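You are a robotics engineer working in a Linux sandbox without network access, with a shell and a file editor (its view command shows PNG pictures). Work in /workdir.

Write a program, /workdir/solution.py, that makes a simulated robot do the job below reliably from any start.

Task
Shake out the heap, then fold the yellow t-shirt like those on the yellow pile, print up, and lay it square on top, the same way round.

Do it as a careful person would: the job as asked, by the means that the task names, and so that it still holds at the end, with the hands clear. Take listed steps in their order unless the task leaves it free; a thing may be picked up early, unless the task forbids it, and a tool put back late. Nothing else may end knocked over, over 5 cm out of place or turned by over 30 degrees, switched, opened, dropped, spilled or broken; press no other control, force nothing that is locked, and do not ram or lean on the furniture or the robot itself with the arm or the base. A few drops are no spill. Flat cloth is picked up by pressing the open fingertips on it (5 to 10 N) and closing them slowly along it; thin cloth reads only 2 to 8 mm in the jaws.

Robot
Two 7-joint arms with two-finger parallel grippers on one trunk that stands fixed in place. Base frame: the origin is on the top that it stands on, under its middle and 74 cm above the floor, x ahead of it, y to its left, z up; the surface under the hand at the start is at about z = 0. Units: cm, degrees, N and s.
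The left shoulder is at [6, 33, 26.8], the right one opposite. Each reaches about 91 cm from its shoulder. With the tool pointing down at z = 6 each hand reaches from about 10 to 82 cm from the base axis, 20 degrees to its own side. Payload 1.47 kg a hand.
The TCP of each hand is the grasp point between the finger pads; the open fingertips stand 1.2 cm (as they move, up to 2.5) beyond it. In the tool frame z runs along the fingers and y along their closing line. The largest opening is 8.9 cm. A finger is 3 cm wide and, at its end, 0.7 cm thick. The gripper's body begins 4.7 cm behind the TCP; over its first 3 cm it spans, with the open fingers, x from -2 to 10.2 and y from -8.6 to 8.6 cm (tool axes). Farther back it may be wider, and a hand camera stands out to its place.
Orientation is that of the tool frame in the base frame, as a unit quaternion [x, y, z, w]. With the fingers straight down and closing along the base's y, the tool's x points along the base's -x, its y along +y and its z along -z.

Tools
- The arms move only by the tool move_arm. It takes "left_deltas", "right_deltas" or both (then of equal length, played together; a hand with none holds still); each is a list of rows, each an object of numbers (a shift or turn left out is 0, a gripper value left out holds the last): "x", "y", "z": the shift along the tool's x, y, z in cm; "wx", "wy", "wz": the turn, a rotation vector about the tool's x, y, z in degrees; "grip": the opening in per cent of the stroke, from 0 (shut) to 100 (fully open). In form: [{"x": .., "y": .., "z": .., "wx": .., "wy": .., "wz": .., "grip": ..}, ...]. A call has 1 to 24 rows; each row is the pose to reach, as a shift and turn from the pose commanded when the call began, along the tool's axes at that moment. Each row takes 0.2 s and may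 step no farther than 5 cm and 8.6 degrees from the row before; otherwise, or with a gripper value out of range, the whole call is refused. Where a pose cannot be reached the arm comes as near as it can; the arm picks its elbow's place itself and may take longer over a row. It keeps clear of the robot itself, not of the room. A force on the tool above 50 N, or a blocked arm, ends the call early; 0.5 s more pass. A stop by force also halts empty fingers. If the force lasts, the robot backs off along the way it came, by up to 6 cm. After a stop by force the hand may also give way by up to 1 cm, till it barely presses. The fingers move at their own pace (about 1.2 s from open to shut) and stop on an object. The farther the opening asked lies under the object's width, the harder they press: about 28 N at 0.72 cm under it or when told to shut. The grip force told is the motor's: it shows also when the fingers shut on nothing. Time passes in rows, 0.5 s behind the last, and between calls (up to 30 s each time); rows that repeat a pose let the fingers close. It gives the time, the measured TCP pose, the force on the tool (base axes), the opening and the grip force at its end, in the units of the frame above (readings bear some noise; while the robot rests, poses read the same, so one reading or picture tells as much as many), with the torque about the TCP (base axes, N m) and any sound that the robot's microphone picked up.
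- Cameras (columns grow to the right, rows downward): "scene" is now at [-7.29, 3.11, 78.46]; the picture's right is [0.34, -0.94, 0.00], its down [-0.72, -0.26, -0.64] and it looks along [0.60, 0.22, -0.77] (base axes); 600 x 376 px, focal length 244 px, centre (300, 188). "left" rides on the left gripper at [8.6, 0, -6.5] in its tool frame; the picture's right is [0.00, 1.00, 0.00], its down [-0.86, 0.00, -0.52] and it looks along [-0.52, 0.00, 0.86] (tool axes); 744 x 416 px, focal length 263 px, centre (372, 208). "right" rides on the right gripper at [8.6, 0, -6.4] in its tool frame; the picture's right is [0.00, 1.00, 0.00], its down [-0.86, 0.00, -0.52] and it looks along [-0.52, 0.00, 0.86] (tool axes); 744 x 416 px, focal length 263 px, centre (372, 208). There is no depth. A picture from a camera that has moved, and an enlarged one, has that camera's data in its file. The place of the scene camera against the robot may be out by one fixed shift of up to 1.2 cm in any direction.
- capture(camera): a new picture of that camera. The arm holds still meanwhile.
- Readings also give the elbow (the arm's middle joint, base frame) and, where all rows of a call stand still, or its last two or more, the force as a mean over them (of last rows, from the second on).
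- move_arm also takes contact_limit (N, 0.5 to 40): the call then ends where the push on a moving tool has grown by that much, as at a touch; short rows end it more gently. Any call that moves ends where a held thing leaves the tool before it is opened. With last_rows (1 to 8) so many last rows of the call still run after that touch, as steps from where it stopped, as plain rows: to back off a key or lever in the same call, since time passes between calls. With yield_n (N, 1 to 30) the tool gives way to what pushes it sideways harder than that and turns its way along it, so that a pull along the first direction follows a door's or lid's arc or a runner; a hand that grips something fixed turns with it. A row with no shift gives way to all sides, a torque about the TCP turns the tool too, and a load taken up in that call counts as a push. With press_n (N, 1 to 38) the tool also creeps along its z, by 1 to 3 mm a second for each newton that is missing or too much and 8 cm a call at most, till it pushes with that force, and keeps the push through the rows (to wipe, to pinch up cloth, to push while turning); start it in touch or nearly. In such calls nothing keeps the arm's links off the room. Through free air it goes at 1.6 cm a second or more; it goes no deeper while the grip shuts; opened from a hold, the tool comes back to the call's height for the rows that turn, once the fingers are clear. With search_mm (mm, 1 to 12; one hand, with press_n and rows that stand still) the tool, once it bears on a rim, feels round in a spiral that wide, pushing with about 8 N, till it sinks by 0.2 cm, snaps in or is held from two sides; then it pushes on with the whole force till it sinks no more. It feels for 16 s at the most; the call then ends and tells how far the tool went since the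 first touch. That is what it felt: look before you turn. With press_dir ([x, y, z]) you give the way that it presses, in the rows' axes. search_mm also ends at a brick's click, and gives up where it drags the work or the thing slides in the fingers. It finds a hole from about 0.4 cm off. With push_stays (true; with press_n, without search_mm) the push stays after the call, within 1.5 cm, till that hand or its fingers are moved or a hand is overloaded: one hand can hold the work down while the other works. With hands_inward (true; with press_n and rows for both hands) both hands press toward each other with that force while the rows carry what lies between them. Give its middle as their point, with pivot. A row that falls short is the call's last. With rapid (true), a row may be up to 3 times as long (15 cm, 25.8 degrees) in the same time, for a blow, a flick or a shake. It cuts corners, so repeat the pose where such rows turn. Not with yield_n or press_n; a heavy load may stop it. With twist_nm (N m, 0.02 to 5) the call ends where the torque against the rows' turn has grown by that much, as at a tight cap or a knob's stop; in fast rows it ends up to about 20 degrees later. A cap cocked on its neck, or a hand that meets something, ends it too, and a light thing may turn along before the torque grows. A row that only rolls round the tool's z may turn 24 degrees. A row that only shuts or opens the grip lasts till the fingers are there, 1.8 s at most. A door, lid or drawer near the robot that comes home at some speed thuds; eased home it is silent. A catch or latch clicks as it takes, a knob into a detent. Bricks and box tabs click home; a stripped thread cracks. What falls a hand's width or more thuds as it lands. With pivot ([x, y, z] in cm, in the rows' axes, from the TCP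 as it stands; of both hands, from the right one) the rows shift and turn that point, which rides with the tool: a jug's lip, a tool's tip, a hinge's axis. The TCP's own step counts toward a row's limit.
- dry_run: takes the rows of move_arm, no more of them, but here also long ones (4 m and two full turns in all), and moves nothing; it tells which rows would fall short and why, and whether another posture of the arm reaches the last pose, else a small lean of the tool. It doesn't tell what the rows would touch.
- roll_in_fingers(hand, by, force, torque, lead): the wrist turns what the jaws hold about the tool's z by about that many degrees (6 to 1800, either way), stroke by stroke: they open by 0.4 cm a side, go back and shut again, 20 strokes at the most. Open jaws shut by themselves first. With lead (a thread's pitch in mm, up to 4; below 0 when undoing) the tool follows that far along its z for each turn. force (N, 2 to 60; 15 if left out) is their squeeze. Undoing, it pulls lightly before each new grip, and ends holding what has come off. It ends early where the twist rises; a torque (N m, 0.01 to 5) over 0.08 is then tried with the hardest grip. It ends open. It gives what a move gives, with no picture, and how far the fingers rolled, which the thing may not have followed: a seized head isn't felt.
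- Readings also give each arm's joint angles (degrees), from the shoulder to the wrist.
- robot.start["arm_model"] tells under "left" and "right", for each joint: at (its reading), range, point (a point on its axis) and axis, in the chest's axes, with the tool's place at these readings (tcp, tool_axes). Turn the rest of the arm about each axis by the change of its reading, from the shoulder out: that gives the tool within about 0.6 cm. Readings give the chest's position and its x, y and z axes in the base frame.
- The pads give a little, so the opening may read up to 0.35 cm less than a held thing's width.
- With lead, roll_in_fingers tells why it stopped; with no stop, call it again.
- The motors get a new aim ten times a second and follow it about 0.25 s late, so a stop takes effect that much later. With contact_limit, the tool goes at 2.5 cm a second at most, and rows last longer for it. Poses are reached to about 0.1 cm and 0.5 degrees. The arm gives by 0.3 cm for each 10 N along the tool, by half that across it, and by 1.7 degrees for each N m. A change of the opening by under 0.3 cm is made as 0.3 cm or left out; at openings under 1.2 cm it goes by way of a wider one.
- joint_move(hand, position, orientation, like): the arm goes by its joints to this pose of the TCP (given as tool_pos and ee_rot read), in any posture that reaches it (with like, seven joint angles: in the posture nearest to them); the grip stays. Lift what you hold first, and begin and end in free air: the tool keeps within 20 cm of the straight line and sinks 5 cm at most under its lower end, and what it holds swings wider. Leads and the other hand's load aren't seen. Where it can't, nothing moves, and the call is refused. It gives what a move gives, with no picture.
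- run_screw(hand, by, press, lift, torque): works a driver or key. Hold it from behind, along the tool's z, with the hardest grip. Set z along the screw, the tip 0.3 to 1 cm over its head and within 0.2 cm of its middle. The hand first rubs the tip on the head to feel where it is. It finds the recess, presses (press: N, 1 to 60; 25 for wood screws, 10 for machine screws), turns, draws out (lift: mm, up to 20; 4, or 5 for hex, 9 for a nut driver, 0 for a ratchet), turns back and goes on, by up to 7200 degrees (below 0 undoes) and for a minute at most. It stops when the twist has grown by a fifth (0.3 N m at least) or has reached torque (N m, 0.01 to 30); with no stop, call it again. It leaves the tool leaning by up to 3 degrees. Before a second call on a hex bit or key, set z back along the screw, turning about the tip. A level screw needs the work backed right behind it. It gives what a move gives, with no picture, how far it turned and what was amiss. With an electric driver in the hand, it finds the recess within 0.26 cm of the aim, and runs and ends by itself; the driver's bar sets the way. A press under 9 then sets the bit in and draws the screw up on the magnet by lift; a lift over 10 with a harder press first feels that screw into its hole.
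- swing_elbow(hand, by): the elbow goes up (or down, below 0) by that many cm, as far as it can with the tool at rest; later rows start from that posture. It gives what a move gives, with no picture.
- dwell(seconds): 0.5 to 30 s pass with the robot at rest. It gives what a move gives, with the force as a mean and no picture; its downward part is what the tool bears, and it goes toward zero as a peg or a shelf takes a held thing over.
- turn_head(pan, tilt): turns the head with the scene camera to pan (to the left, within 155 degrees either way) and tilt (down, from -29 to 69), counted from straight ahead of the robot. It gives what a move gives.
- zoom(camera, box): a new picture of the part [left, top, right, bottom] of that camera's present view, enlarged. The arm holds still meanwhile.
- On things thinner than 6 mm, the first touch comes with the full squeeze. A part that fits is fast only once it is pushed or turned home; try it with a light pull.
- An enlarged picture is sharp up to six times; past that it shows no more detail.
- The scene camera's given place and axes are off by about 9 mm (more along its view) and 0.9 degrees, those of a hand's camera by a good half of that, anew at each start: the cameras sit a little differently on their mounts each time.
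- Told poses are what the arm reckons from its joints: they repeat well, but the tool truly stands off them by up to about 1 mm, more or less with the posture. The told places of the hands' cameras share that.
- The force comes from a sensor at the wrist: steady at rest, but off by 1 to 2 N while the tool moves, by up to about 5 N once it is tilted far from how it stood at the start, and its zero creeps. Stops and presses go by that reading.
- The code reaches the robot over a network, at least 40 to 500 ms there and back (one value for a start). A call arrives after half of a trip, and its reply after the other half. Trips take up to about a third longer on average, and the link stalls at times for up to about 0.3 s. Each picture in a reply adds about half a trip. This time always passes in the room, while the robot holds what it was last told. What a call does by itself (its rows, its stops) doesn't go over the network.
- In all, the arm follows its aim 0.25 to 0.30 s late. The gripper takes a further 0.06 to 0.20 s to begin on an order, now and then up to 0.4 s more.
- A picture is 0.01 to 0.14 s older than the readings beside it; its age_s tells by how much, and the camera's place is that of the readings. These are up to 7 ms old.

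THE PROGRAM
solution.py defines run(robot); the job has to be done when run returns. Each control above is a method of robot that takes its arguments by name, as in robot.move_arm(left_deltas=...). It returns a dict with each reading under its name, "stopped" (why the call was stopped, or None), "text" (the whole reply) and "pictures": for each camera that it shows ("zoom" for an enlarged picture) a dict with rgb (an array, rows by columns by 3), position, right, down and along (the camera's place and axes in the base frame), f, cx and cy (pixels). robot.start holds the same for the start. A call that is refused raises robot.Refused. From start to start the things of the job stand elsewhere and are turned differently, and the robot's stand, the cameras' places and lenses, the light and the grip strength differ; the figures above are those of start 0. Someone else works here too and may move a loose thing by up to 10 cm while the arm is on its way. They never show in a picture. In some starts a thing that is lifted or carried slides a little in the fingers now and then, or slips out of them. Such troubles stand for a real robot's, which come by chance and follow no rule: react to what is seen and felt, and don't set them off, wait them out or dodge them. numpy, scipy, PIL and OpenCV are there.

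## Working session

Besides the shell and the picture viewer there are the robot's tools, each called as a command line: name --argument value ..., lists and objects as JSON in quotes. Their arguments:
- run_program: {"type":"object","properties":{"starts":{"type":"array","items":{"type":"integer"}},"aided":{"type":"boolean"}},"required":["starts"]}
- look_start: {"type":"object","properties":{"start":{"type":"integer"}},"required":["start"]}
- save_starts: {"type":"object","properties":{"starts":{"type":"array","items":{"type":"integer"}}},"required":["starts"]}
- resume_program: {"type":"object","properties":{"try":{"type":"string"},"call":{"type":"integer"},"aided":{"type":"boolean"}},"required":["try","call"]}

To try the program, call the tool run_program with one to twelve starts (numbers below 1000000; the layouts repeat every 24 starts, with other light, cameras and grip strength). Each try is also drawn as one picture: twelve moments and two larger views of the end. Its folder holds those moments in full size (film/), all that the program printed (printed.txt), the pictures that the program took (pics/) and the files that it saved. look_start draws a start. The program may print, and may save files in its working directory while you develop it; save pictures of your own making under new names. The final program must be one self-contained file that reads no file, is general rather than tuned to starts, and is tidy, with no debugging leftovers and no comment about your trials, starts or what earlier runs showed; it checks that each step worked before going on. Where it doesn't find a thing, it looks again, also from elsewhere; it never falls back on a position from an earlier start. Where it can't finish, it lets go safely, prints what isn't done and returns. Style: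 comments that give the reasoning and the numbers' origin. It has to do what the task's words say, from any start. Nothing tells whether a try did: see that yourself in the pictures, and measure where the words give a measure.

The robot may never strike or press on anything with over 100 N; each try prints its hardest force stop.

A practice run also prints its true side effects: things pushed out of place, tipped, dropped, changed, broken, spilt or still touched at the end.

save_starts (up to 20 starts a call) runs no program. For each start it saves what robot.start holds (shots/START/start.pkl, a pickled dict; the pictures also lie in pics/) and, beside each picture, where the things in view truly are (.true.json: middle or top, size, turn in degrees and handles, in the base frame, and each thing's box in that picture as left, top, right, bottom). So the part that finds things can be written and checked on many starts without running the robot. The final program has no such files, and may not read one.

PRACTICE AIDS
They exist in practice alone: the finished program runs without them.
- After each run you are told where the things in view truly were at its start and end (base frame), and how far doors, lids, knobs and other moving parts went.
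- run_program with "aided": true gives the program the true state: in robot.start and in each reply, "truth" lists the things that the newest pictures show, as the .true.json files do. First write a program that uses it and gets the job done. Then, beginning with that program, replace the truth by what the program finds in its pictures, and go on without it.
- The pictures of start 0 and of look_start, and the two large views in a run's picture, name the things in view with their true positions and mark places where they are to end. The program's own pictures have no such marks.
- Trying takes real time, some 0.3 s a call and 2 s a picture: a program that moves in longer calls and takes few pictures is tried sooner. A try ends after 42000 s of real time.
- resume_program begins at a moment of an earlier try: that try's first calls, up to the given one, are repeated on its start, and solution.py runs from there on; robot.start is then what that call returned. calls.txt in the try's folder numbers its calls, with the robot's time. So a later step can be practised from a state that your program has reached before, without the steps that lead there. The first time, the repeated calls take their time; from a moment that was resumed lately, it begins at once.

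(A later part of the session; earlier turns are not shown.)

```bash
cd /workdir && cat src/y_log.py src/z14.py work/build.sh work/all.sh work/why.sh work/mock.py work/view.py work/t19.py work/t26.py
```

```text
# ================================================================ trial harness (not part of the final program)
import pickle, time, traceback, json
HEAPS = [(51.2,29.5),(43.6,-3.6),(51.6,27.2),(43.6,5.2),(48.1,-4.7),(45.8,15.9),(46.5,0.1),(47.3,28.1),(47.4,11.3),(48.8,0.5),(46.3,-3.6),(52.1,34.9),
         (44.3,8.7),(37.4,29.2),(47.9,12.3),(43.1,-6.6),(38.4,22.8),(41.3,20.7),(47.0,16.0),(45.9,18.8),(39.7,24.8),(44.4,-4.0),(47.5,19.0),(37.8,2.5)]
class T:
    truth = {}; n = 0; k = 0; t0 = time.time(); tag = ''; job = None
def log(*a):
    with open('log.txt', 'a') as f: print(*[np.round(x, 1).tolist() if isinstance(x, (np.ndarray, float, np.floating)) else x for x in a], file=f)
def note_truth(r):
    by = {}
    for t in r.get('truth') or []: by.setdefault(t['name'], []).append(t)
    T.truth.update(by); return by
def shirt_truth(): return T.truth['yellow t-shirt'][0]
_call = Arms.call
def call(self, control, **a):
    try: r = _call(self, control, **a)
    except Exception as e:
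        log('REFUSED', control, repr(e)[:300]); raise
    T.n += 1; by = note_truth(r); L = self.last
    if control in ('capture', 'zoom'):
        name = a['camera'] if control == 'capture' else 'zoom'
        p = dict(r['pictures'][name]); T.k += 1
        p['jpg'] = cv2.imencode('.jpg', p.pop('rgb')[..., ::-1], [1, 96, cv2.IMWRITE_JPEG_SAMPLING_FACTOR, cv2.IMWRITE_JPEG_SAMPLING_FACTOR_444])[1].tobytes()
        p.update(truth=by, call=T.n, reading={k: v for k, v in L.items() if k not in ('pictures', 'text', 'truth', 'arm_model')})
        pickle.dump(p, open(f'p{T.k:03d}_{T.tag}_{name}.pkl', 'wb'))
        t = by.get('yellow t-shirt')
        log(f'[{T.n}] pic {T.k} {name}', *( ['TRUE', t[0].get('own_corners'), t[0].get('neck'), str(t[0].get('lies_open')), t[0].get('top_z')] if t else []))
    elif control != 'dry_run':
        out = [f"[{T.n} t={L['clock']} r={time.time()-T.t0:.0f}] {control[:4]}", {k: (np.round(v).astype(int).tolist() if k == 'like' else v) for k, v in a.items() if 'deltas' not in k and k not in ('position', 'orientation', 'hand')} or '']
        for h in HANDS:
            if h + '_deltas' in a or a.get('hand') == h:
                p = self.pose(h); e = links(h, elbow_up(h, p))[0][3]
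                out += [h[0].upper(), len(a.get(h + '_deltas', [])), p, 'w', L[h + '_gripper_width'], 'F', L[h + '_force'], 'el', int(norm(self.reading(h, 'elbow') - e)), 'c', float(self.room.clearance(h, p, self.joints(h))), 'j', np.round(self.reading(h, 'joint angles')).astype(int)]
        log(*out, 'STOPPED ' + str(r['stopped']) if r.get('stopped') else '')
    return r
Arms.call = call
def traced(cls, name, show=None):
    f = getattr(cls, name)
    def g(self, *a, **k):
        old, T.tag = T.tag, (name if name not in ('look', 'take', 'correction', 'look_down', 'measure_packet', 'far_tip', 'spread') else T.tag + '-' + name[:4]); log('>>', name); t = time.process_time()
        try: r = f(self, *a, **k)
        except Trouble as e:
            log('<< TROUBLE', name, e); raise
        finally: T.tag = old
        if show: log('<<', name, *show(r), 'cpu', time.process_time() - t)
        return r
    setattr(cls, name, g)
def layout_of(robot):
    note_truth(robot.start)
    if 'yellow t-shirt' in T.truth: c = shirt_truth()['centre'][:2]
    else: c = None
    return None if c is None else int(np.argmin(norm(np.array(HEAPS) - c)))
_need = need
def need(c):
    if c < 2: log('   need', float(c))
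    T.needs.append(round(float(c), 1)); _need(c)
T.needs = []
_realign = realign
def realign(patch, picture, point, near):
    r = _realign(patch, picture, point, near); log('   realign', point, r[0], round(float(r[1]), 3)); return r
def peek(self, tag):
    old, T.tag = T.tag, tag
    try:
        h = RIGHT; p = self.arms.pose(h)
        self.picture(h)
        pic = self.scene(float(np.clip(np.round(heading(p[:2]) / 20) * 20, -150, 150)) if tag != 'lifted' else 0, 58)
        c = project(pic, p[:3] - (0, 0, 0 if tag == 'laid' else 10))
        box = np.clip(np.r_[c - (110, 70), c + (110, 70)], 0, (600, 376, 600, 376)).astype(int)
        if box[2] - box[0] > 30 and box[3] - box[1] > 30: self.arms.call('zoom', camera='scene', box=box.tolist())
    finally: T.tag = old
Job.peek = peek
for n in ('survey', 'look', 'take', 'shake_out', 'trail', 'spread', 'fold_once', 'stack', 'recover', 'look_down', 'lay_flat', 'by_hem', 'by_sleeves', 'by_diagonal', 'stand_up'): traced(Job, n)
for n in ('flat_plan', 'spread_plan'): traced(Job, n, lambda r: [r[LEFT][[0, -1]], r[RIGHT][[0, -1]]])
traced(Job, 'measure_packet', lambda p: [p.origin, float(p.angle), p.width, p.length, round(p.fill, 3)])
_ready = Job.ready
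def ready(self, patch, body):
    r = _ready(self, patch, body)
    log('   BODY', body.origin, float(body.angle), 'strays', np.array(strays(patch, body), float), 'print', len(patch.printed()), 'ready', r)
    return r
Job.ready = ready
_recover = Job.recover
def recover(self, trouble):
    T.fails = getattr(T, 'fails', 0) + 1; log('   RECOVER', trouble)
    if T.fails > 3: raise RuntimeError('too many troubles')
    _recover(self, trouble)
Job.recover = recover
_further, _shake_out = Job.open_further, Job.shake_out
def open_further(self, *a):
    if self.arms.last['clock'] > 255: raise RuntimeError('too long')
    if a[2][-1] == 'hem': Style.flip = False
    return _further(self, *a)
def shake_out(self, *a):
    if self.arms.last['clock'] > 150: raise RuntimeError('too long')
    return _shake_out(self, *a)
Job.open_further, Job.shake_out = open_further, shake_out
def glance(self):
    if T.tag.startswith('shake_out'): return
    pic = self.scene(0, 58); c = project(pic, np.mean([self.arms.pose(h)[:3] for h in HANDS], 0) * (1, 1, 0.5))
    box = np.clip(np.r_[c - (160, 100), c + (160, 100)], 0, (600, 376, 600, 376)).astype(int)
    self.arms.call('zoom', camera='scene', box=box.tolist())
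    if T.tag.startswith('fold'):
        for h in HANDS: self.picture(h)
Job.glance = glance
def note(self, patch, body):
    log('   SIDES', body.origin, float(body.angle), *[np.array([patch.rim_from(body, vec(0, y), vec(k, 0))[0] for y in (3, 12, 21, 30, 38)]) for k in (-1, 1)])
Job.note = note
VARIANTS = {  # layout: settings
    0:  dict(route='hem', flip=True, carry_fold_end=True),
    5:  dict(route='hem', flip=False, lifts=(8.0, 12.0), carry_fold_end=False),
    13: dict(route='hem', flip=True, hem_shakes=1, hem_opening=30, tuck_opening=30, direct=True, carry_fold_end=True, carry_opening=45),
    18: dict(route='stand', stand=34.0, lifts=(13.0, 15.5), carry_fold_end=True, carry_opening=45),
    1:  dict(route='hem', flip=False, hem_shakes=1, hem_opening=30, pull=2.5, carry_fold_end=False, carry_opening=85),
    3:  dict(route='hem', flip=True, hem_opening=30, tuck_opening=30, stretch=2.0, carry_fold_end=True, carry_opening=85),
    12: dict(route='stand', stand=40.0, stretch=0.0, direct=True, carry_fold_end=True, carry_opening=65),
    15: dict(route='hem', flip=True, hem_shakes=1, pull=2.5, stretch=2.0, carry_fold_end=False, carry_opening=45),
    17: dict(under=False, route='stand', stand=38.0, hem_opening=30, opening=28, bite=2.1),
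    22: dict(under=False, route='stand', stand=34.0, roll=35.0, half_from_neck=True, carry_fold_end=True),
    8:  dict(under=False, route='stand', stand=38.0, opening=28, bite=2.1, roll=35.0, half_from_neck=True),
    4:  dict(under=False, route='hem', flip=False, anchored=False, carry_fold_end=True),
}
def run(robot):
    s = layout_of(robot)
    for k, v in VARIANTS.get(s, {}).items(): setattr(Style, k, v)
    log('layout', s, VARIANTS.get(s)); T.job = job = Job(robot); log('room', job.room.angle, job.room.low, job.room.high)
    try:
        job.arms.park(); job.survey(); log('pile truth', T.truth.get('folded yellow t-shirt'))
        log('places', [(round(float(w), 1), int(f.angle), f.world((0, 21)).round().tolist()) for w, f in job.flat_places])
        job.arms.park()
        patch, body = job.lay_flat(); log('FLAT', body.origin, float(body.angle)); print('flat at call', T.n)
        T.tag = 'folded'; patch, body, neck = job.fold(patch, body); print('folded at call', T.n)
        if Style.direct:
            packet = Frame(body.world((0, neck - PACKET_LENGTH / 2)), body.angle); packet.length, packet.patch = PACKET_LENGTH, patch
        else:
            near = job.look_down(RIGHT, patch.centre, 1.5, 38)
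            middle, sides, angle, fill = near.box(); q = int(np.round((body.angle + 180 * Style.half_from_neck - angle) / 90))
            packet = Frame(middle, angle + 90 * q); packet.length, packet.width, packet.patch = sides[q % 2], sides[1 - q % 2], near
            log('PACKET', middle, float(packet.angle), packet.width, packet.length, round(fill, 3), shirt_truth()); print('packet', packet.width.round(1), packet.length.round(1), round(fill, 2))
            packet.length = min(packet.length, 25)
        job.stack(packet, not Style.half_from_neck and not Style.under)
        T.tag = 'end'; near = job.look_down(RIGHT, job.pile.origin, 6, 38); job.peek('final'); log('END', shirt_truth(), T.truth.get('folded yellow t-shirt')); print('done')
        if job.arms.last['clock'] < 290 and near.box()[1].max() < 28:
            Style.direct, Style.carry_fold_end = False, not Style.carry_fold_end
            packet = Frame(near.box()[0], job.pile.angle); packet.length, packet.patch = PACKET_LENGTH, near
            job.stack(packet, False, PILE_TOP)
            T.tag = 'end2'; job.look_down(RIGHT, job.pile.origin, 6, 38); job.peek('final2'); log('END2', shirt_truth(), T.truth.get('folded yellow t-shirt'))
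    except Exception as e:
        log(traceback.format_exc()); print('failed:', repr(e)[:100])
        try: T.tag = 'fail'; job.scene(0, 58)
        except Exception: pass
    log('NEEDS', min(T.needs), sorted(T.needs)[:6])
#!/bin/bash
# usage: build.sh [extra files...]
cd /workdir; cat src/a_geo.py src/b_see.py src/b_see2.py src/c_arm.py src/d_job.py "$@" > solution.py; python3 -m py_compile solution.py
#!/bin/bash
cd /workdir; export OMP_NUM_THREADS=1
python3 work/mock.py $(seq 0 11) > /tmp/m1.txt 2>&1 &  python3 work/mock.py $(seq 12 23) > /tmp/m2.txt 2>&1; wait
cat /tmp/m1.txt /tmp/m2.txt | grep -v "at call" | cut -c1-160 | tr '\n' '|' | sed 's/---/\n/g'
#!/bin/bash
for s in "$@"; do echo == $s; grep "^room\|FLAT\|SHIRT" /tmp/mock/$s/log.txt | cut -c1-60 | tr '\n' ' ' | cut -c1-400; echo; grep -v "pic\|realign" /tmp/mock/$s/log.txt | grep -B4 -m1 "TROUBLE" | sed 's/F \[[^]]*\]//g' | cut -c1-260; grep -A22 Traceback /tmp/mock/$s/log.txt | grep ", in " | tr '\n' ' ' | sed 's/File "[^"]*", //g'; echo; done
"""Kinematic stand-in with a scripted cloth, to find crashes and planning dead ends."""
import sys, os, pickle, time, shutil, numpy as np, cv2
from scipy.spatial.transform import Rotation as Rot
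PILES={0:(35,-41,0),1:(-30,-38,-60),2:(28,-48,10),3:(-27,-42,-20),4:(-20,-38,-45),5:(30,-55,0),6:(-32,-41,-55),7:(22,-55,10),8:(-21,-40,-20),9:(-25,-37,-45),10:(-22,-38,-40),11:(32,-48,0),
12:(-25,-35,-40),13:(16,-56,0),14:(-24,-35,-45),15:(-28,-42,-70),16:(12,-58,0),17:(12,-54,-15),18:(25,-64,0),19:(30,-55,0),20:(22,-56,0),21:(-26,-45,-35),22:(31,-50,-20),23:(-34,-41,-35)}
PILES.update({0:(34.1,-38.3,1),1:(-31.4,-39.1,-59),12:(-23.5,-36.6,-37),13:(19,-55.4,-10),15:(-27.7,-41.2,-76),17:(14.4,-61.2,-14),18:(26.1,-59.9,3),22:(32.2,-58.7,-24),3:(-26.8,-44.1,-26),4:(-18.6,-39.1,-44),5:(32.6,-60.4,16),8:(-19.8,-39.2,-30)})
PINK={0:(58,-46),2:(58,-43),5:(58,-56),7:(54,-52),11:(58,-44),13:(45,-50),16:(45,-50),17:(47,-54),18:(60,-58),19:(60,-55),20:(55,-52),22:(58,-50)}
def al(a): return np.array([np.cos(np.radians(a)),np.sin(np.radians(a))])
def W(o,a,P): P=np.array(P,float); return o+P[...,:1]*al(a-90)+P[...,1:]*al(a)
def hd(v): return np.degrees(np.arctan2(v[1],v[0]))
HALF=[(15,0),(15,22),(16.5,23.5),(22,31),(14,39),(5,42)]
TEE=HALF+[(-x,y) for x,y in HALF[::-1]]
def circ(c,r): return np.array([c+r*al(a) for a in range(0,360,20)])
class Refused(Exception): pass
class Mock:
    Refused=Refused
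    def __init__(s,start,seed=0):
        s.rng=np.random.default_rng(seed+start); s.start=dict(pickle.load(open(f'/workdir/shots/{start}/start.pkl','rb'))); d=s.start
        s.p={h:np.array(d[h+'_tool_pos'],float) for h in('left','right')}; s.R={h:Rot.from_quat(d[h+'_ee_rot']).as_matrix() for h in s.p}
        s.q={h:np.array(d[h+'_joint angles'])*M.JOINT_SENSE[h] for h in s.p}; s.room=M.find_room(list(d['pictures'].values())); s.worst=(99,''); s.fz={h:0 for h in s.p}; s.swings=0
        s.w={h:8.9 for h in s.p}; s.held={h:False for h in s.p}; s.clock=0; s.pan,s.tilt=d['head pan, tilt']; s.f=d['pictures']['scene']['f']; s.vel={h:np.array([1.,0]) for h in s.p}
        c=np.array(M.HEAPS[start]); a=s.rng.uniform(0,360); s.pile=PILES[start]; s.pink=np.array(PINK.get(start,(-5,-58)),float)
        s.set(c,a,[(11,0),(6,6),(4,11),(-5,8),(-10,6),(-9,-5),(0,-11),(7,-7)],None); s.stage=0; s.maxstep=0; s.tr=[]
        d['truth']=s.truth()
    def set(s,o,a,poly,green,corners=None,neck=(0,0),z=0.5):
        s.o,s.a,s.z=o,a,z; s.poly=W(o,a,poly); s.green=None if green is None else W(o,a,green)
        s.corners=W(o,a,corners if corners is not None else [(1,1),(2,2),(3,3),(4,1)]); s.neck=W(o,a,neck)
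    def truth(s):
        return [dict(name='yellow t-shirt',centre=[*s.o,1],own_corners=[[*c,0.1] for c in s.corners.round(1).tolist()],neck=[*s.neck.round(1).tolist(),0.1],lies_open=0,top_z=1)]
    def reply(s,**k):
        r=dict(stopped=None,text='',clock=round(s.clock,1),pictures={},truth=s.truth())
        both=all(s.held.values()); v=s.p['left']-s.p['right']; pull=max(np.linalg.norm(v)-getattr(s,'taut',99),0)*0.8 if both else 0
        for h in s.p:
            r.update({h+'_tool_pos':s.p[h].round(2).tolist(),h+'_ee_rot':Rot.from_matrix(s.R[h]).as_quat().round(3).tolist(),h+'_force':(v/np.linalg.norm(v)*pull*(-1 if h=='left' else 1)).round(1).tolist()[:2]+[s.fz[h]],
                      h+'_gripper_width':0.35 if s.held[h] else round(s.w[h],2),h+'_elbow':M.links(h,s.q[h])[0][3].tolist(),h+'_joint angles':(s.q[h]*M.JOINT_SENSE[h]).round(1).tolist()})
        r.update(k); return r
    def move_arm(s,left_deltas=None,right_deltas=None,rapid=False,press_n=None,**k):
        was=dict(s.held); n=0; rel={}
        for h,rows in (('left',left_deltas),('right',right_deltas)):
            if not rows: continue
            if not 1<=len(rows)<=24 or (n and n!=len(rows)): raise Refused('rows')
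            n=len(rows); p0,R0=s.p[h].copy(),s.R[h].copy()
            for r in rows:
                assert all(type(v) is float for v in r.values()),r
                p=p0+R0@[r.get(c,0) for c in 'xyz']; R=R0@Rot.from_rotvec([r.get('w'+c,0) for c in 'xyz'],degrees=True).as_matrix()
                m=3 if rapid else 1; turn=np.degrees(Rot.from_matrix(s.R[h].T@R).magnitude())
                if np.linalg.norm(p-s.p[h])>5*m-0.1 or turn>8.6*m-0.1: raise Refused(f'step {np.linalg.norm(p-s.p[h])} {turn}')
                if np.linalg.norm((p-s.p[h])[:2])>1: s.vel[h]=(p-s.p[h])[:2]
                P0,P1=M.pose_of(h,s.p[h],s.R[h],s.q[h][6]),M.pose_of(h,p,R,s.q[h][6]); P1[3]=P0[3]+M.wrap(P1[3]-P0[3]); s.q[h]=M.joints_along(h,P0+np.array([[.33],[.67],[1]])*(P1-P0),s.q[h])[-1]
                s.worst=min(s.worst,(round(float(s.room.clearance(h,P1,s.q[h])),1),f'{h} {M.T.tag} {M.T.n+1}')); s.fz[h]=7 if press_n else 0
                s.p[h],s.R[h]=p,R
                assert p[2]>2.0,('too low',p)
                if 'grip' in r:
                    if not 0<=r['grip']<=100: raise Refused('grip')
                    s.w[h]=r['grip']*0.089
                    if r['grip']>10 and s.held[h]: s.held[h]=False; rel[h]=p
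            if press_n: s.p[h][2]=min(s.p[h][2]-0.1,2.7+s.z*(s.z>3)); s.held[h]=s.w[h]<0.1; s.taut=np.linalg.norm(s.p['left']-s.p['right'])+s.rng.uniform(0,5); s.lifted=False
            if s.held[h] and s.p[h][2]>40: s.lifted=True
        s.clock+=0.2*n+0.6+(1.2 if press_n else 0)
        one=[h for h in s.p if s.held[h]]
        if len(one)==1 and s.stage<2 and s.lifted and s.p[one[0]][2]<14:
            s.lifted=False; h=one[0]; s.set(s.p[h][:2].copy(),hd(-s.vel[h]),[(0,0),(8,20),(7,34),(s.rng.uniform(-5,5),s.rng.uniform(38,46)),(-8,30)],None)
        if len(rel)==2:
            tag=M.T.tag; o=(rel['left']+rel['right'])[:2]/2; a=hd(-s.vel['left']-s.vel['right'])+s.rng.normal(0,2); k=s.rng.choice([-1,1])
            TEE=np.r_[M.HALF_PATTERN,M.HALF_PATTERN[::-1]*(-1,1)]
            if tag.startswith(('shake_out','by_diag')):
                A,B=M.HEM_CORNER*(k,1),M.SLEEVE_TIP*(-k,1); f=M.Frame((A+B)/2,hd(B-A)+90); L=f.local(M.PATTERN.points); L[:,1]=abs(L[:,1]); L[:,0]*=s.rng.choice([-1,1])
                im=np.zeros((400,400),np.uint8); im[tuple(np.round(L*4+200).astype(int).T)]=1; im=cv2.morphologyEx(im,cv2.MORPH_CLOSE,np.ones((3,3),np.uint8))
                c=max(cv2.findContours(im,0,1)[0],key=len)[::3,0,::-1]; s.up=s.rng.random()<0.5
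                s.set(o,a,(c-200)/4,L[np.argmin(np.linalg.norm(M.PATTERN.points-M.PRINT_MIDDLE,axis=1))] if s.up else None); s.stage=3
            elif tag.startswith('by_sleeves'): s.set(o+31.5*al(a)+s.rng.normal(0,0.7,2),a+180,np.minimum(TEE,(99,33)),(0,27) if s.up else None)
            elif tag.startswith(('by_hem','stand_up')): s.set(o-1.5*al(a)+s.rng.normal(0,0.7,2),a,TEE,(0,29)); s.stage=4
            elif tag.startswith('fold'):
                s.stage+=1
                if s.stage==5: s.set(s.o,s.a,np.minimum(TEE,(9.0,99)),(0,29))
                if s.stage==6: s.set(s.o,s.a,np.clip(TEE,(-9,-99),(9,99)),(0,29))
                if s.stage==7:
                    y=0 if M.Style.half_from_neck else 21.5
                    s.set(s.o,s.a,[(9.3,y-.5),(9.3,y+21.5),(-9.3,y+21.5),(-9.3,y-.5)],(0,y+7),z=1.5)
        if len(rel)==1 and s.stage>=6 and M.T.tag.startswith('stack'): s.set(np.array(s.pile[:2],float),s.pile[2],[(9.5,10.5),(-9.5,10.5),(-9.5,-10.5),(9.5,-10.5)],(0,-3.5),z=6)
        return s.reply()
    def turn_head(s,pan,tilt):
        if abs(pan)>155 or not -29<=tilt<=69: raise Refused('head')
        s.pan,s.tilt=pan,tilt; s.clock+=1.3; return s.reply()
    def dry_run(s,**k): return {}
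    def dwell(s,seconds): s.clock+=seconds; return s.reply()
    def swing_elbow(s,hand,by):
        P=M.pose_of(hand,s.p[hand],s.R[hand],s.q[hand][6]); q=s.q[hand]
        for _ in range(150):
            c=M.approach(hand,q+2*np.r_[np.eye(7)[[0,2]],-np.eye(7)[[0,2]]],np.tile(P,(4,1)),3); c=c[((c>M.JOINT_RANGE[0]+3)&(c<M.JOINT_RANGE[1]-3)).all(1)]
            if not len(c): break
            z=M.links(hand,c)[0][:,3,2]
            if z.max()<M.links(hand,q)[0][3,2]+1e-3: break
            q=c[z.argmax()]
        s.q[hand]=q; s.clock+=1.5; s.swings+=1; return s.reply()
    def joint_move(s,hand,position,orientation,like):
        q=np.array(like)*M.JOINT_SENSE[hand]; Q=s.q[hand]+np.linspace(0,1,9)[:,None]*(q-s.q[hand]); pl,fr=M.links(hand,Q); tcp=pl[:,6]+M.HAND_LENGTH*fr[:,6,:,2]
        s.worst=min(s.worst,(round(float((s.room.gaps(M.balls_of(hand,Q))-M.RADII).min()),1),f'{hand} jm {M.T.n+1}')); s.maxstep=max(s.maxstep,round(float(np.linalg.norm(tcp-np.linspace(tcp[0],tcp[-1],9),axis=1).max()),1))
        assert np.linalg.norm(tcp[-1]-position)<1.5,(tcp[-1],position); s.clock+=0.8+abs(q-s.q[hand]).max()/60; s.q[hand]=q; s.p[hand]=np.array(position); s.R[hand]=Rot.from_quat(orientation).as_matrix(); s.swings+=1; return s.reply()
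    def cam(s,c):
        if c=='scene':
            a=np.r_[al(s.pan)*np.cos(np.radians(s.tilt)),-np.sin(np.radians(s.tilt))]; r=np.r_[al(s.pan-90),0]
            return dict(position=np.r_[-7.7*al(s.pan),78],right=r,down=np.cross(a,r),along=a,f=s.f,cx=300,cy=188),(600,376)
        R=s.R[c]; return dict(position=s.p[c]+R@[8.6,0,-6.5],right=R@[0,1,0],down=R@[-.857,0,-.515],along=R@[-.515,0,.857],f=263,cx=372,cy=208),(744,416)
    def draw(s,p,size):
        im=np.full((size[1],size[0],3),(125,125,118),np.uint8); u,v=np.meshgrid(np.arange(size[0])+.5,np.arange(size[1])+.5); uv=np.dstack([u,v]); o=np.array(s.pile[:2],float); a=s.pile[2]
        for P,z,col in [(circ(s.pink,10),1,(150,70,90)),(W(o,a,[(9.5,10.5),(-9.5,10.5),(-9.5,-10.5),(9.5,-10.5)]),4.1,(170,125,30)),(circ(W(o,a,(0,-3.5)),2.5),4.1,(50,85,55)),(s.poly,s.z,(170,125,30))]+([] if s.green is None else [(circ(s.green,2.5),s.z,(50,85,55))]):
            D=M.resample(P,0.5); D=np.c_[D,np.full(len(D),z)]; ok=(D-p['position'])@p['along']>3
            if ok.sum()>3: cv2.fillPoly(im,[np.round((M.project(p,D[ok]).clip(-5000,5000)-.5)*16).astype(np.int32)],col,shift=4)
        return dict(p,rgb=im)
    def capture(s,camera): s.clock+=0.15; return s.reply(pictures={camera:s.draw(*s.cam(camera))})
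    def zoom(s,camera,box):
        p,size=s.cam(camera); assert all(type(b) is int for b in box); k=min(size[0]/(box[2]-box[0]),size[1]/(box[3]-box[1])); c=np.array([box[0]+box[2],box[1]+box[3]])/2
        p.update(f=p['f']*k,cx=(p['cx']-c[0])*k+size[0]/2,cy=(p['cy']-c[1])*k+size[1]/2); return s.reply(pictures={'zoom':s.draw(p,size)})
if __name__=='__main__':
    import importlib.util
    for start in map(int,sys.argv[1:]):
        d=f'/tmp/mock/{start}'; shutil.rmtree(d,ignore_errors=True); os.makedirs(d); os.chdir(d)
        spec=importlib.util.spec_from_file_location('sol','/workdir/solution.py'); M=importlib.util.module_from_spec(spec); spec.loader.exec_module(M)
        t=time.time(); m=Mock(start); print('---',start); M.run(m)
        print('   clock',round(m.clock),'cpu',round(time.time()-t),'swings',m.swings,'dev',m.maxstep,'worst',m.worst)
import glob,pickle,re,sys,os
import numpy as np, cv2
sys.path.insert(0,'/workdir/work'); from sheet import *
exec(''.join(open('/workdir/src/'+f).read() for f in ('a_geo.py','b_see.py','b_see2.py','c_arm.py')))
def load(f):
    p=pickle.load(open(f,'rb'))
    if 'jpg' in p: p['rgb']=np.ascontiguousarray(cv2.imdecode(np.frombuffer(p['jpg'],np.uint8),1)[...,::-1])
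    p['file']=f; return p
def bgr(p,gain=None):
    im=np.ascontiguousarray(p['rgb'][...,::-1]); g=gain or min(2.0,135/np.median(im)); return cv2.convertScaleAbs(im,alpha=g)
def start_of(d): return int(re.search(r'start(\d+)',d).group(1))
def runs(r): return sorted(glob.glob(f'/workdir/runs/{r:03d}_*'),key=start_of)
def room_of(d):
    m=re.search(r'room (\S+) (\[.*?\]) (\[.*?\])',open(d+'/log.txt').read()); return Room(float(m.group(1)),eval(m.group(2)),eval(m.group(3)))
def dot(im,p,P,col=(0,0,255),r=3,z=0.3):
    P=np.array(P,float); P=P if len(P)==3 else np.r_[P,z]
    cv2.circle(im,tuple(project(p,P).astype(int)),r,col,-1)
def truth_dots(im,p):
    t=p['truth'].get('yellow t-shirt')
    if t:
        for i,c in enumerate(t[0]['own_corners']): dot(im,p,c,(0,0,255) if i<2 else (255,0,0))
        dot(im,p,t[0]['neck'],(0,255,0))
def presses(d):
    """(call, hand, pose, width, force, pose before, force before)"""
    L=[l for l in open(d+'/log.txt') if re.match(r'\[\d+ t=',l)]; out=[]
    pat=r'([LR]) \d+ (\[[^\]]*\]) w (\S+) F (\[[^\]]*\])'
    for a,b in zip(L,L[1:]):
        if 'press_n' in b:
            pre={m[0]:m for m in re.findall(pat,a)}; dt=float(re.search(r't=(\S+)',b).group(1))-float(re.search(r't=(\S+)',a).group(1))
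            for m in re.findall(pat,b):
                if m[0] in pre: out.append((int(b[1:b.index(' ')]),{'L':'left','R':'right'}[m[0]],np.array(eval(m[1])),float(m[2]),eval(m[3]),eval(pre[m[0]][1]),eval(pre[m[0]][3]),dt))
    return out
def plan_view(pa,sh=None,half=34,s=6,extra=()):
    cx,cy=pa.centre; im,_=topview(pa.picture,cx-half,cx+half,cy-half,cy+half,s,pa.z); im=cv2.convertScaleAbs(im,alpha=min(2.0,135/np.median(pa.picture['rgb'])))
    px=lambda P: np.stack([(cy+half-P[...,1])*s,(cx+half-P[...,0])*s],-1).astype(np.int32)
    if sh is not None: cv2.polylines(im,[px(sh.placed(PATTERN.outline))],True,(255,0,0),1)
    t=pa.picture.get('truth',{}); t=t.get('yellow t-shirt') if isinstance(t,dict) else None
    if t:
        for i,c in enumerate(t[0]['own_corners']+[t[0]['neck']]): cv2.circle(im,tuple(px(np.array(c[:2]))),3,[(0,0,255),(0,0,255),(255,0,255),(255,0,255),(0,255,0)][i],-1)
    for P in extra: cv2.circle(im,tuple(px(np.array(P[:2]))),5,(255,255,255),2)
    return im
"""pictures of one start from the first fold on; args: run start [regex]"""
exec(open('/workdir/work/view.py').read())
r=int(sys.argv[1]); ims=[];L=[]; pat=sys.argv[2]
for s in sys.argv[3:]:
    d=f'/workdir/runs/{r:03d}_start{s}'
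    for f in sorted(glob.glob(d+'/p*.pkl')):
        if re.search(pat,os.path.basename(f)):
            p=load(f); ims.append(cv2.resize(bgr(p),(int(os.environ.get('W',480)),int(int(os.environ.get('W',480))*0.625)),interpolation=cv2.INTER_AREA)); L.append(f'{s}:{p["call"]} '+os.path.basename(f)[5:-4])
print(len(ims)); sheet(ims,'work/a.png',int(os.environ.get('N',4)),None,L)
exec(open('/workdir/work/view.py').read())
rows=[]
for n,f,d in pickle.load(open('work/states.pkl','rb')):
    p=load(f); pa=patches(p,room_of(d),0.5)[0]; t=p['truth']['yellow t-shirt'][0]
    if pa.area<500: continue
    C=np.array(t['own_corners']); N=np.array(t['neck']); u=(C[3]-C[2])[:2]; v=N[:2]-C[2:,:2].mean(0); side=(u[0]*v[1]-u[1]*v[0])/norm(u)
    red,green,blue=log_colour(p); pts=pa.points[ndimage.binary_erosion(pa.mask,iterations=4)[pa.mask>0]]
    hue=sample(p,red-green,at_height(pts,.5)[:,None,:][::2],9)[:,0]; m=np.median(hue)
    rows.append((side,norm(u),n,m,[(hue<m-k).sum() for k in (0.2,0.28,0.4,0.5)]))
for s,l,n,m,c in sorted(rows):
    if l>34: print(f'{n} {s:.0f} {m:.2f}',*c,end=' | ')
```

```bash
cd /workdir && ls runs/014_start0 | tr '\n' ' ' | cut -c1-3000; echo; W=480 N=4 python3 work/t19.py 14 'fold|stack|lifted|over|laid|end|final' 0
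```

```text
calls.txt film film.png log.txt p001_survey_left.pkl p002_survey_right.pkl p003_survey_scene.pkl p004_survey_scene.pkl p005_survey_scene.pkl p006_survey-meas-look_right.pkl p007_lay_flat-look_scene.pkl p008_lay_flat-look_zoom.pkl p009_shake_out-look_left.pkl p010_shake_out-take_left.pkl p011_shake_out-look_scene.pkl p012_shake_out-look_zoom.pkl p013_shake_out-take_right.pkl p014_shake_out-look_scene.pkl p015_shake_out-look_zoom.pkl p016_shake_out-take_left.pkl p017_lay_flat-look_scene.pkl p018_lay_flat-look_zoom.pkl p019_by_sleeves-take_left.pkl p020_by_sleeves-take_right.pkl p021_by_sleeves-spre_scene.pkl p022_by_sleeves-spre_zoom.pkl p023_lay_flat-look_scene.pkl p024_lay_flat-look_zoom.pkl p025_by_diagonal-take_left.pkl p026_by_diagonal-take_right.pkl p027_by_diagonal-spre_scene.pkl p028_by_diagonal-spre_zoom.pkl p029_lay_flat-look_scene.pkl p030_lay_flat-look_zoom.pkl p031_by_sleeves-take_left.pkl p032_by_sleeves-take_right.pkl p033_by_sleeves-spre_scene.pkl p034_by_sleeves-spre_zoom.pkl p035_lay_flat-look_scene.pkl p036_lay_flat-look_zoom.pkl p037_fold_once-take_left.pkl p038_fold_once-take_right.pkl p039_fold_once_scene.pkl p040_fold_once_zoom.pkl p041_fold_once_left.pkl p042_fold_once_right.pkl p043_fold_once_scene.pkl p044_fold_once_zoom.pkl p045_fold_once_left.pkl p046_fold_once_right.pkl p047_fold_once-look_scene.pkl p048_fold_once-look_zoom.pkl p049_fold_once-take_left.pkl p050_fold_once-take_right.pkl p051_fold_once_scene.pkl p052_fold_once_zoom.pkl p053_fold_once_left.pkl p054_fold_once_right.pkl p055_fold_once_scene.pkl p056_fold_once_zoom.pkl p057_fold_once_left.pkl p058_fold_once_right.pkl p059_fold_once-look_scene.pkl p060_fold_once-look_zoom.pkl p061_fold_once-take_left.pkl p062_fold_once-take_right.pkl p063_fold_once_scene.pkl p064_fold_once_zoom.pkl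 p065_fold_once_left.pkl p066_fold_once_right.pkl p067_fold_once_scene.pkl p068_fold_once_zoom.pkl p069_fold_once_left.pkl p070_fold_once_right.pkl p071_fold_once-look_scene.pkl p072_fold_once-look_zoom.pkl p073_folded-look_right.pkl p074_stack-take_right.pkl p075_lifted_right.pkl p076_lifted_scene.pkl p077_lifted_zoom.pkl p078_over_right.pkl p079_over_scene.pkl p080_over_zoom.pkl p081_laid_right.pkl p082_laid_scene.pkl p083_laid_zoom.pkl p084_end-look_right.pkl p085_final_right.pkl p086_final_scene.pkl p087_final_zoom.pkl pics printed.txt solution.py 

51
```

View /workdir/start0/pics/000_scene.png

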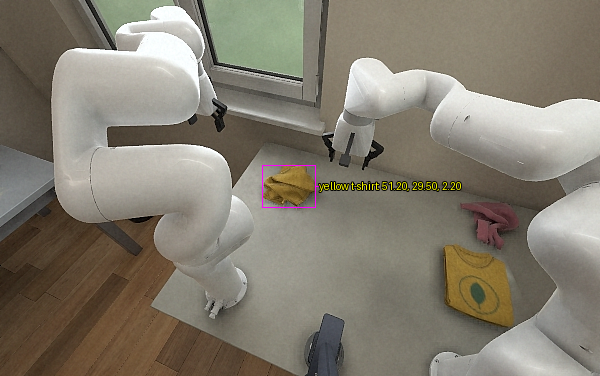

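```bash
cd /workdir && W=480 N=4 python3 work/t19.py 14 '(fold.*zoom|folded|stack|lifted_z|over_z|laid_z|end|final_z|p006)' 0
```

```text
17
```

View /workdir/work/a.png

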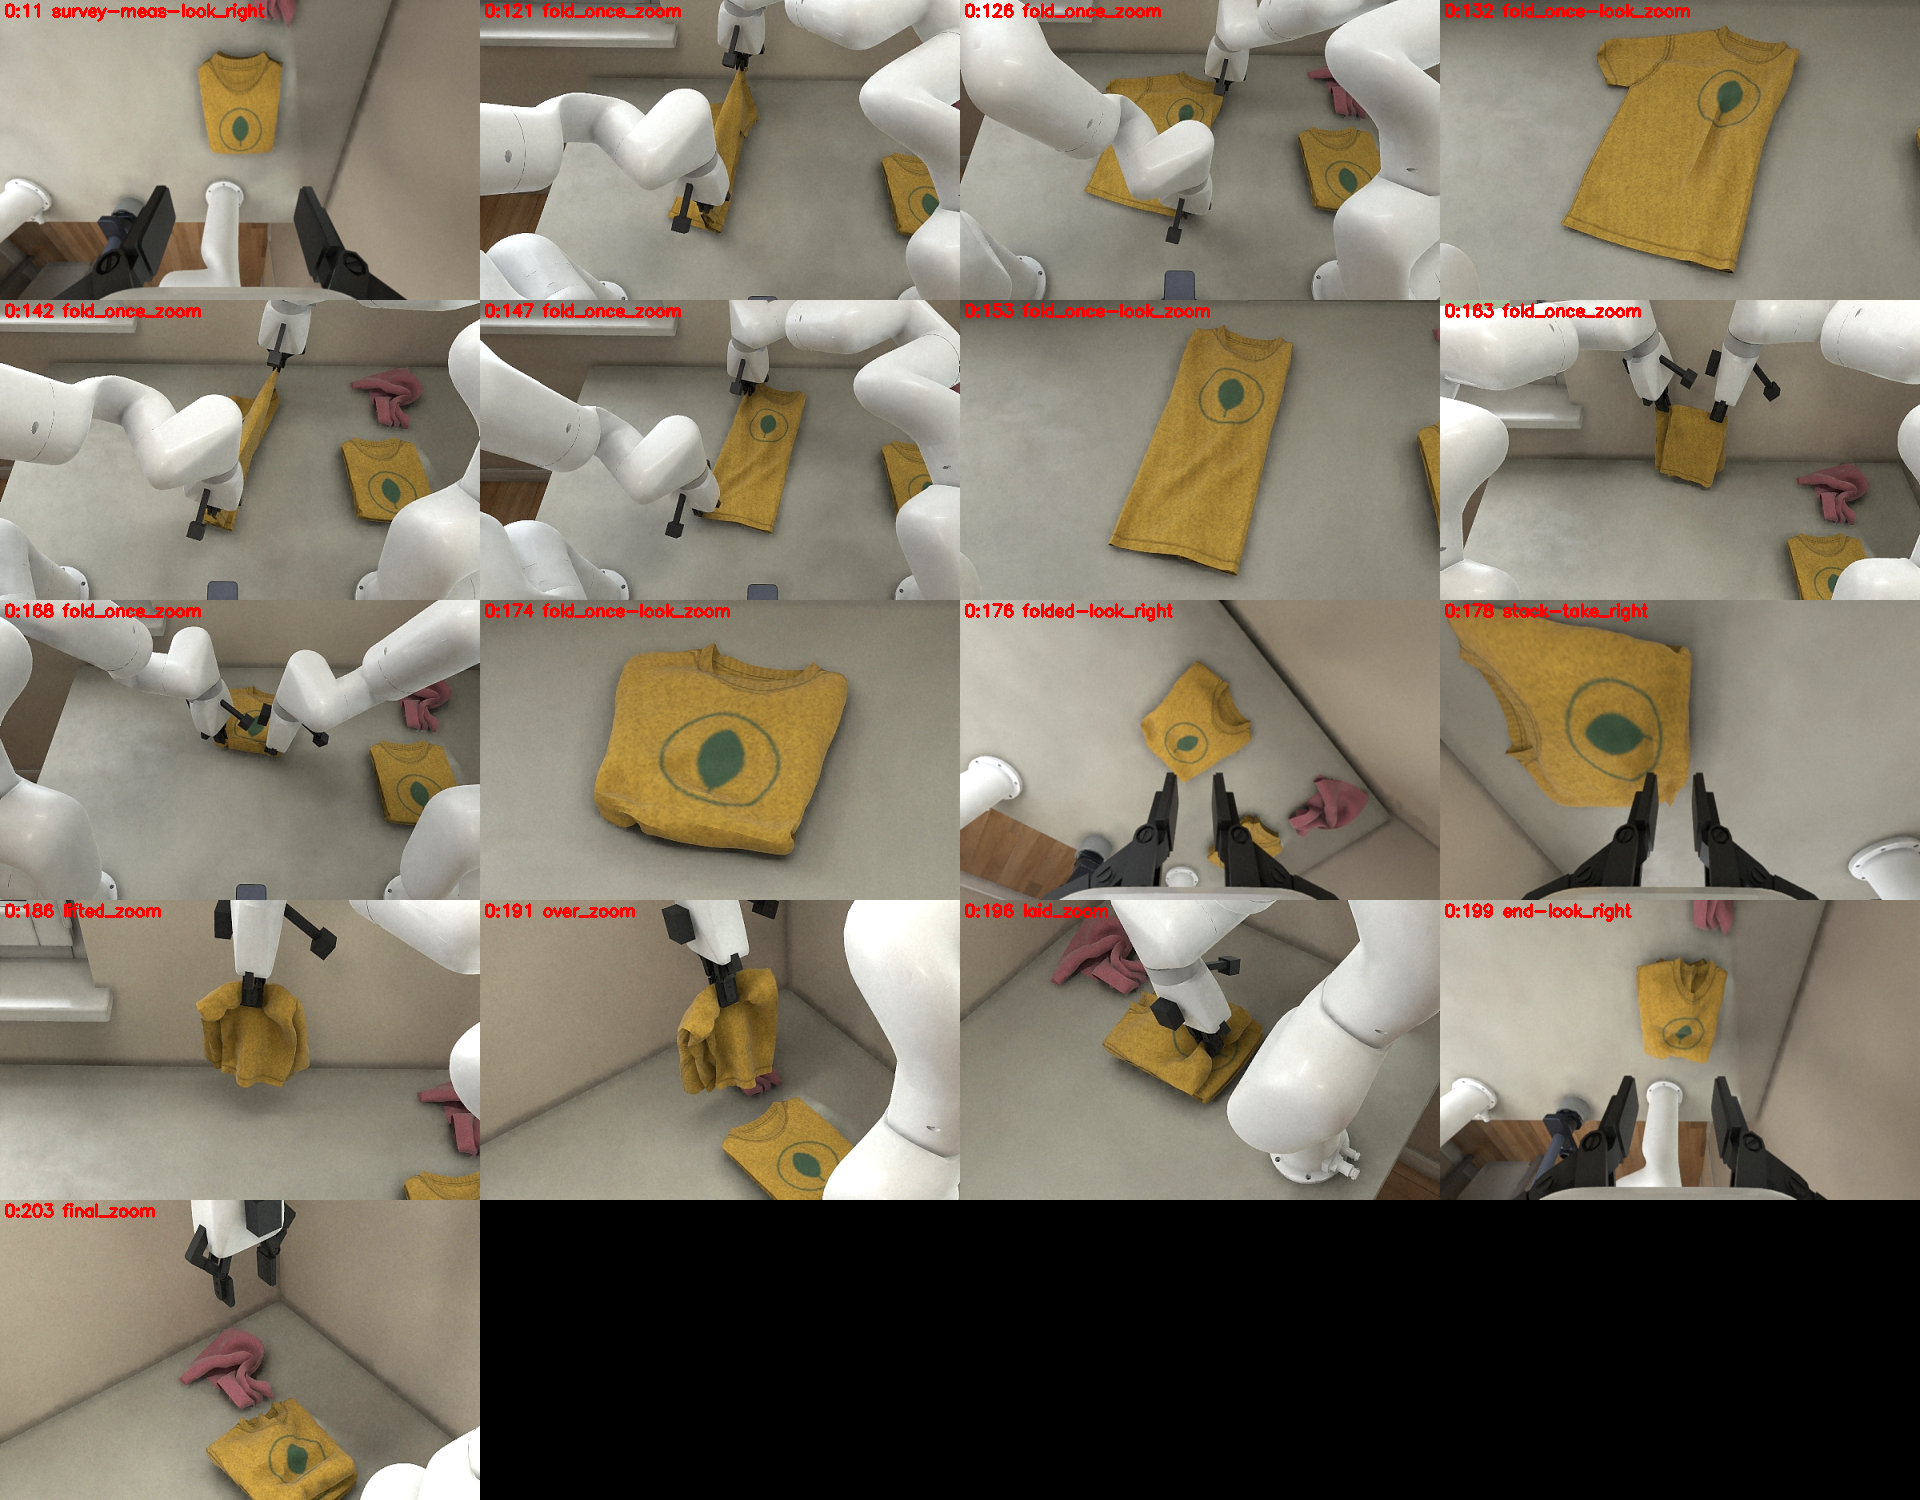

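```bash
cd /workdir && for s in 0 1 5; do grep "^END\|^PACKET\|^FLAT\|SIDES" runs/014_start$s/log.txt | cut -c1-900; done; for d in runs/014_start*; do echo $d $(grep -o "t=[0-9.]* r=[0-9]*" $d/log.txt | awk 'NR%25==0' | tr '\n' ' ') $(grep -o "t=[0-9.]* r=[0-9]*" $d/log.txt | tail -1); done; tail -20 runs/014_start0/printed.txt | cut -c1-600
```

```text
FLAT [22.6, 6.6] -14.4
   SIDES [22.6, 7.5] -17.0 [-15.2, -15.5, -15.3, -22.5, -14.1] [9.5, 8.8, 8.2, 8.8, 9.2]
   SIDES [22.3, 6.5] -14.4 [-9.3, -9.0, -8.7, -8.5, -8.9] [8.7, 8.7, 8.7, 8.7, 8.7]
PACKET [51.9, -0.7] -10.3 20.3 22.8 0.9 {'name': 'yellow t-shirt', 'centre': [51.5, -1.0, 1.5], 'corners': [[45.3, 9.9, 1.8], [40.3, -6.5, 1.6], [59.8, -13.0, 1.6], [63.2, 7.7, 0.4]], 'top_z': 3.6, 'own_corners': [[59.6, 3.9, 0.2], [59.5, -7.2, 0.9], [55.2, -2.5, 0.9], [58.5, -2.7, 2.0]], 'lies_open': 0.29, 'neck': [62.5, -5.1, 0.2]}
END {'name': 'yellow t-shirt', 'centre': [33.5, -38.0, 5.8], 'corners': [[24.7, -28.5, 4.9], [24.1, -45.5, 6.1], [43.4, -48.2, 5.0], [44.2, -28.8, 4.6]], 'top_z': 8.7, 'own_corners': [[40.2, -34.6, 4.4], [41.1, -39.5, 4.7], [36.8, -38.1, 6.2], [41.0, -38.7, 5.0]], 'lies_open': 0.27, 'neck': [44.1, -41.5, 4.8]} [{'name': 'folded yellow t-shirt', 'centre': [34.1, -38.3, 3.1], 'size': [18.9, 22.9, 2.1], 'yaw': -89.0, 'tilt': 0, 'foot_top_z': [2.1, 4.2]}, {'name': 'folded yellow t-shirt', 'centre': [34.9, -38.7, 1.0], 'size': [18.9, 22.9, 2.1], 'yaw': -91.0, 'tilt': 0, 'foot_top_z': [-0.2, 2.2]}]
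FLAT [32.8, 28.0] 268.3
   SIDES [30.4, 27.8] 268.7 [-15.5, -15.4, -15.4, -20.4, -16.7] [8.4, 8.2, 8.3, 8.8, 9.1]
   SIDES [31.0, 28.0] 269.8 [-9.0, -8.8, -8.8, -9.1, -9.4] [8.9, 8.6, 8.4, 8.8, 9.5]
PACKET [31.3, -1.8] 265.3 20.7 22.8 0.9 {'name': 'yellow t-shirt', 'centre': [30.7, -1.2, 1.2], 'corners': [[40.2, 7.9, 0.9], [22.4, 8.9, 2.1], [20.5, -11.2, 2.1], [39.4, -12.3, 2.8]], 'top_z': 3.2, 'own_corners': [[22.7, -10.7, 0.8], [35.6, -10.1, 0.6], [28.6, -6.0, 1.3], [34.8, -4.7, 1.0]], 'lies_open': 0.3, 'neck': [29.9, -12.1, 0.2]}
END {'name': 'yellow t-shirt', 'centre': [-33.8, -35.6, 5.8], 'corners': [[-31.5, -23.4, 4.6], [-46.0, -33.2, 5.5], [-33.8, -50.1, 4.4], [-23.5, -39.6, 4.9]], 'top_z': 8.5, 'own_corners': [[-31.9, -37.9, 4.3], [-33.3, -35.0, 4.8], [-31.5, -41.4, 5.4], [-27.7, -36.8, 6.0]], 'lies_open': 0.26, 'neck': [-28.3, -43.5, 4.3]} [{'name': 'folded yellow t-shirt', 'centre': [-31.4, -39.1, 3.1], 'size': [18.9, 22.9, 2.1], 'yaw': -149.0, 'tilt': 0, 'foot_top_z': [2.1, 4.2]}, {'name': 'folded yellow t-shirt', 'centre': [-31.7, -40.1, 1.0], 'size': [18.9, 22.9, 2.1], 'yaw': -150.0, 'tilt': 0, 'foot_top_z': [-0.2, 2.2]}]
FLAT [62.9, -10.7] 165.9
   SIDES [62.7, -10.0] 164.0 [-15.8, -16.6, -16.5, -19.4, -17.3] [8.3, 8.7, 8.8, 9.1, 8.6]
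   SIDES [62.8, -9.9] 164.3 [-8.4, -8.6, -8.8, -9.0, -9.2] [8.3, 8.6, 8.5, 9.3, 9.4]
PACKET [32.1, -1.6] 167.0 21.2 22.6 0.9 {'name': 'yellow t-shirt', 'centre': [33.1, -1.7, 1.3], 'corners': [[25.6, 10.7, 1.0], [20.4, -8.5, 1.6], [40.1, -12.9, 1.3], [44.9, 4.2, 1.5]], 'top_z': 3.2, 'own_corners': [[27.1, 6.7, 0.8], [24.8, -4.3, 1.3], [26.5, -5.2, 1.5], [26.9, 0.1, 1.6]], 'lies_open': 0.3, 'neck': [22.3, 0.8, 0.5]}
END {'name': 'yellow t-shirt', 'centre': [24.5, -53.6, 4.4], 'corners': [[33.6, -39.2, 1.2], [14.2, -40.6, 1.3], [19.9, -64.1, 2.5], [37.6, -57.8, 5.0]], 'top_z': 10.5, 'own_corners': [[30.5, -38.4, 0.7], [18.6, -40.1, 1.5], [20.5, -64.2, 2.0], [16.5, -50.5, 3.8]], 'lies_open': 0.32, 'neck': [36.0, -59.0, 5.1]} [{'name': 'folded yellow t-shirt', 'centre': [32.6, -60.4, 3.1], 'size': [18.9, 22.9, 2.1], 'yaw': -74.0, 'tilt': 0, 'foot_top_z': [2.1, 4.2]}, {'name': 'folded yellow t-shirt', 'centre': [33.5, -60.3, 1.0], 'size': [18.9, 22.9, 2.1], 'yaw': -75.0, 'tilt': 0, 'foot_top_z': [-0.2, 2.2]}]
runs/014_start0 t=80.6 r=1336 t=141.2 r=3175 t=204.4 r=4916 t=274.9 r=6344 t=319.2 r=7301
runs/014_start1 t=70.8 r=970 t=137.2 r=3065 t=198.1 r=4259 t=272.0 r=5975 t=305.7 r=6876
runs/014_start12 t=67.8 r=859 t=124.9 r=2840 t=127.2 r=2848
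runs/014_start13 t=80.1 r=1171 t=153.7 r=3072 t=230.5 r=5273 t=237.6 r=5459
runs/014_start15 t=72.2 r=1038 t=137.1 r=3014 t=202.7 r=4855 t=259.7 r=5998
runs/014_start17 t=68.4 r=1032 t=135.0 r=3087 t=197.6 r=4531 t=261.7 r=5984 t=318.3 r=6839
runs/014_start18 t=66.5 r=1110 t=121.7 r=2864 t=176.7 r=4520 t=179.1 r=4528
runs/014_start22 t=71.3 r=1001 t=135.4 r=2926 t=203.4 r=4981 t=216.8 r=5354
runs/014_start3 t=86.4 r=1096 t=152.3 r=2973 t=163.1 r=3223
runs/014_start4 t=67.8 r=1044 t=121.8 r=2733 t=166.0 r=4010
runs/014_start5 t=67.9 r=1025 t=128.2 r=2784 t=193.3 r=4231 t=257.3 r=5885 t=257.3 r=5885
runs/014_start8 t=71.2 r=953 t=129.6 r=2927 t=195.0 r=4619 t=250.3 r=5968 t=302.6 r=6996
flat at call 111
folded at call 174
packet 20.3 22.8 0.88
done
```

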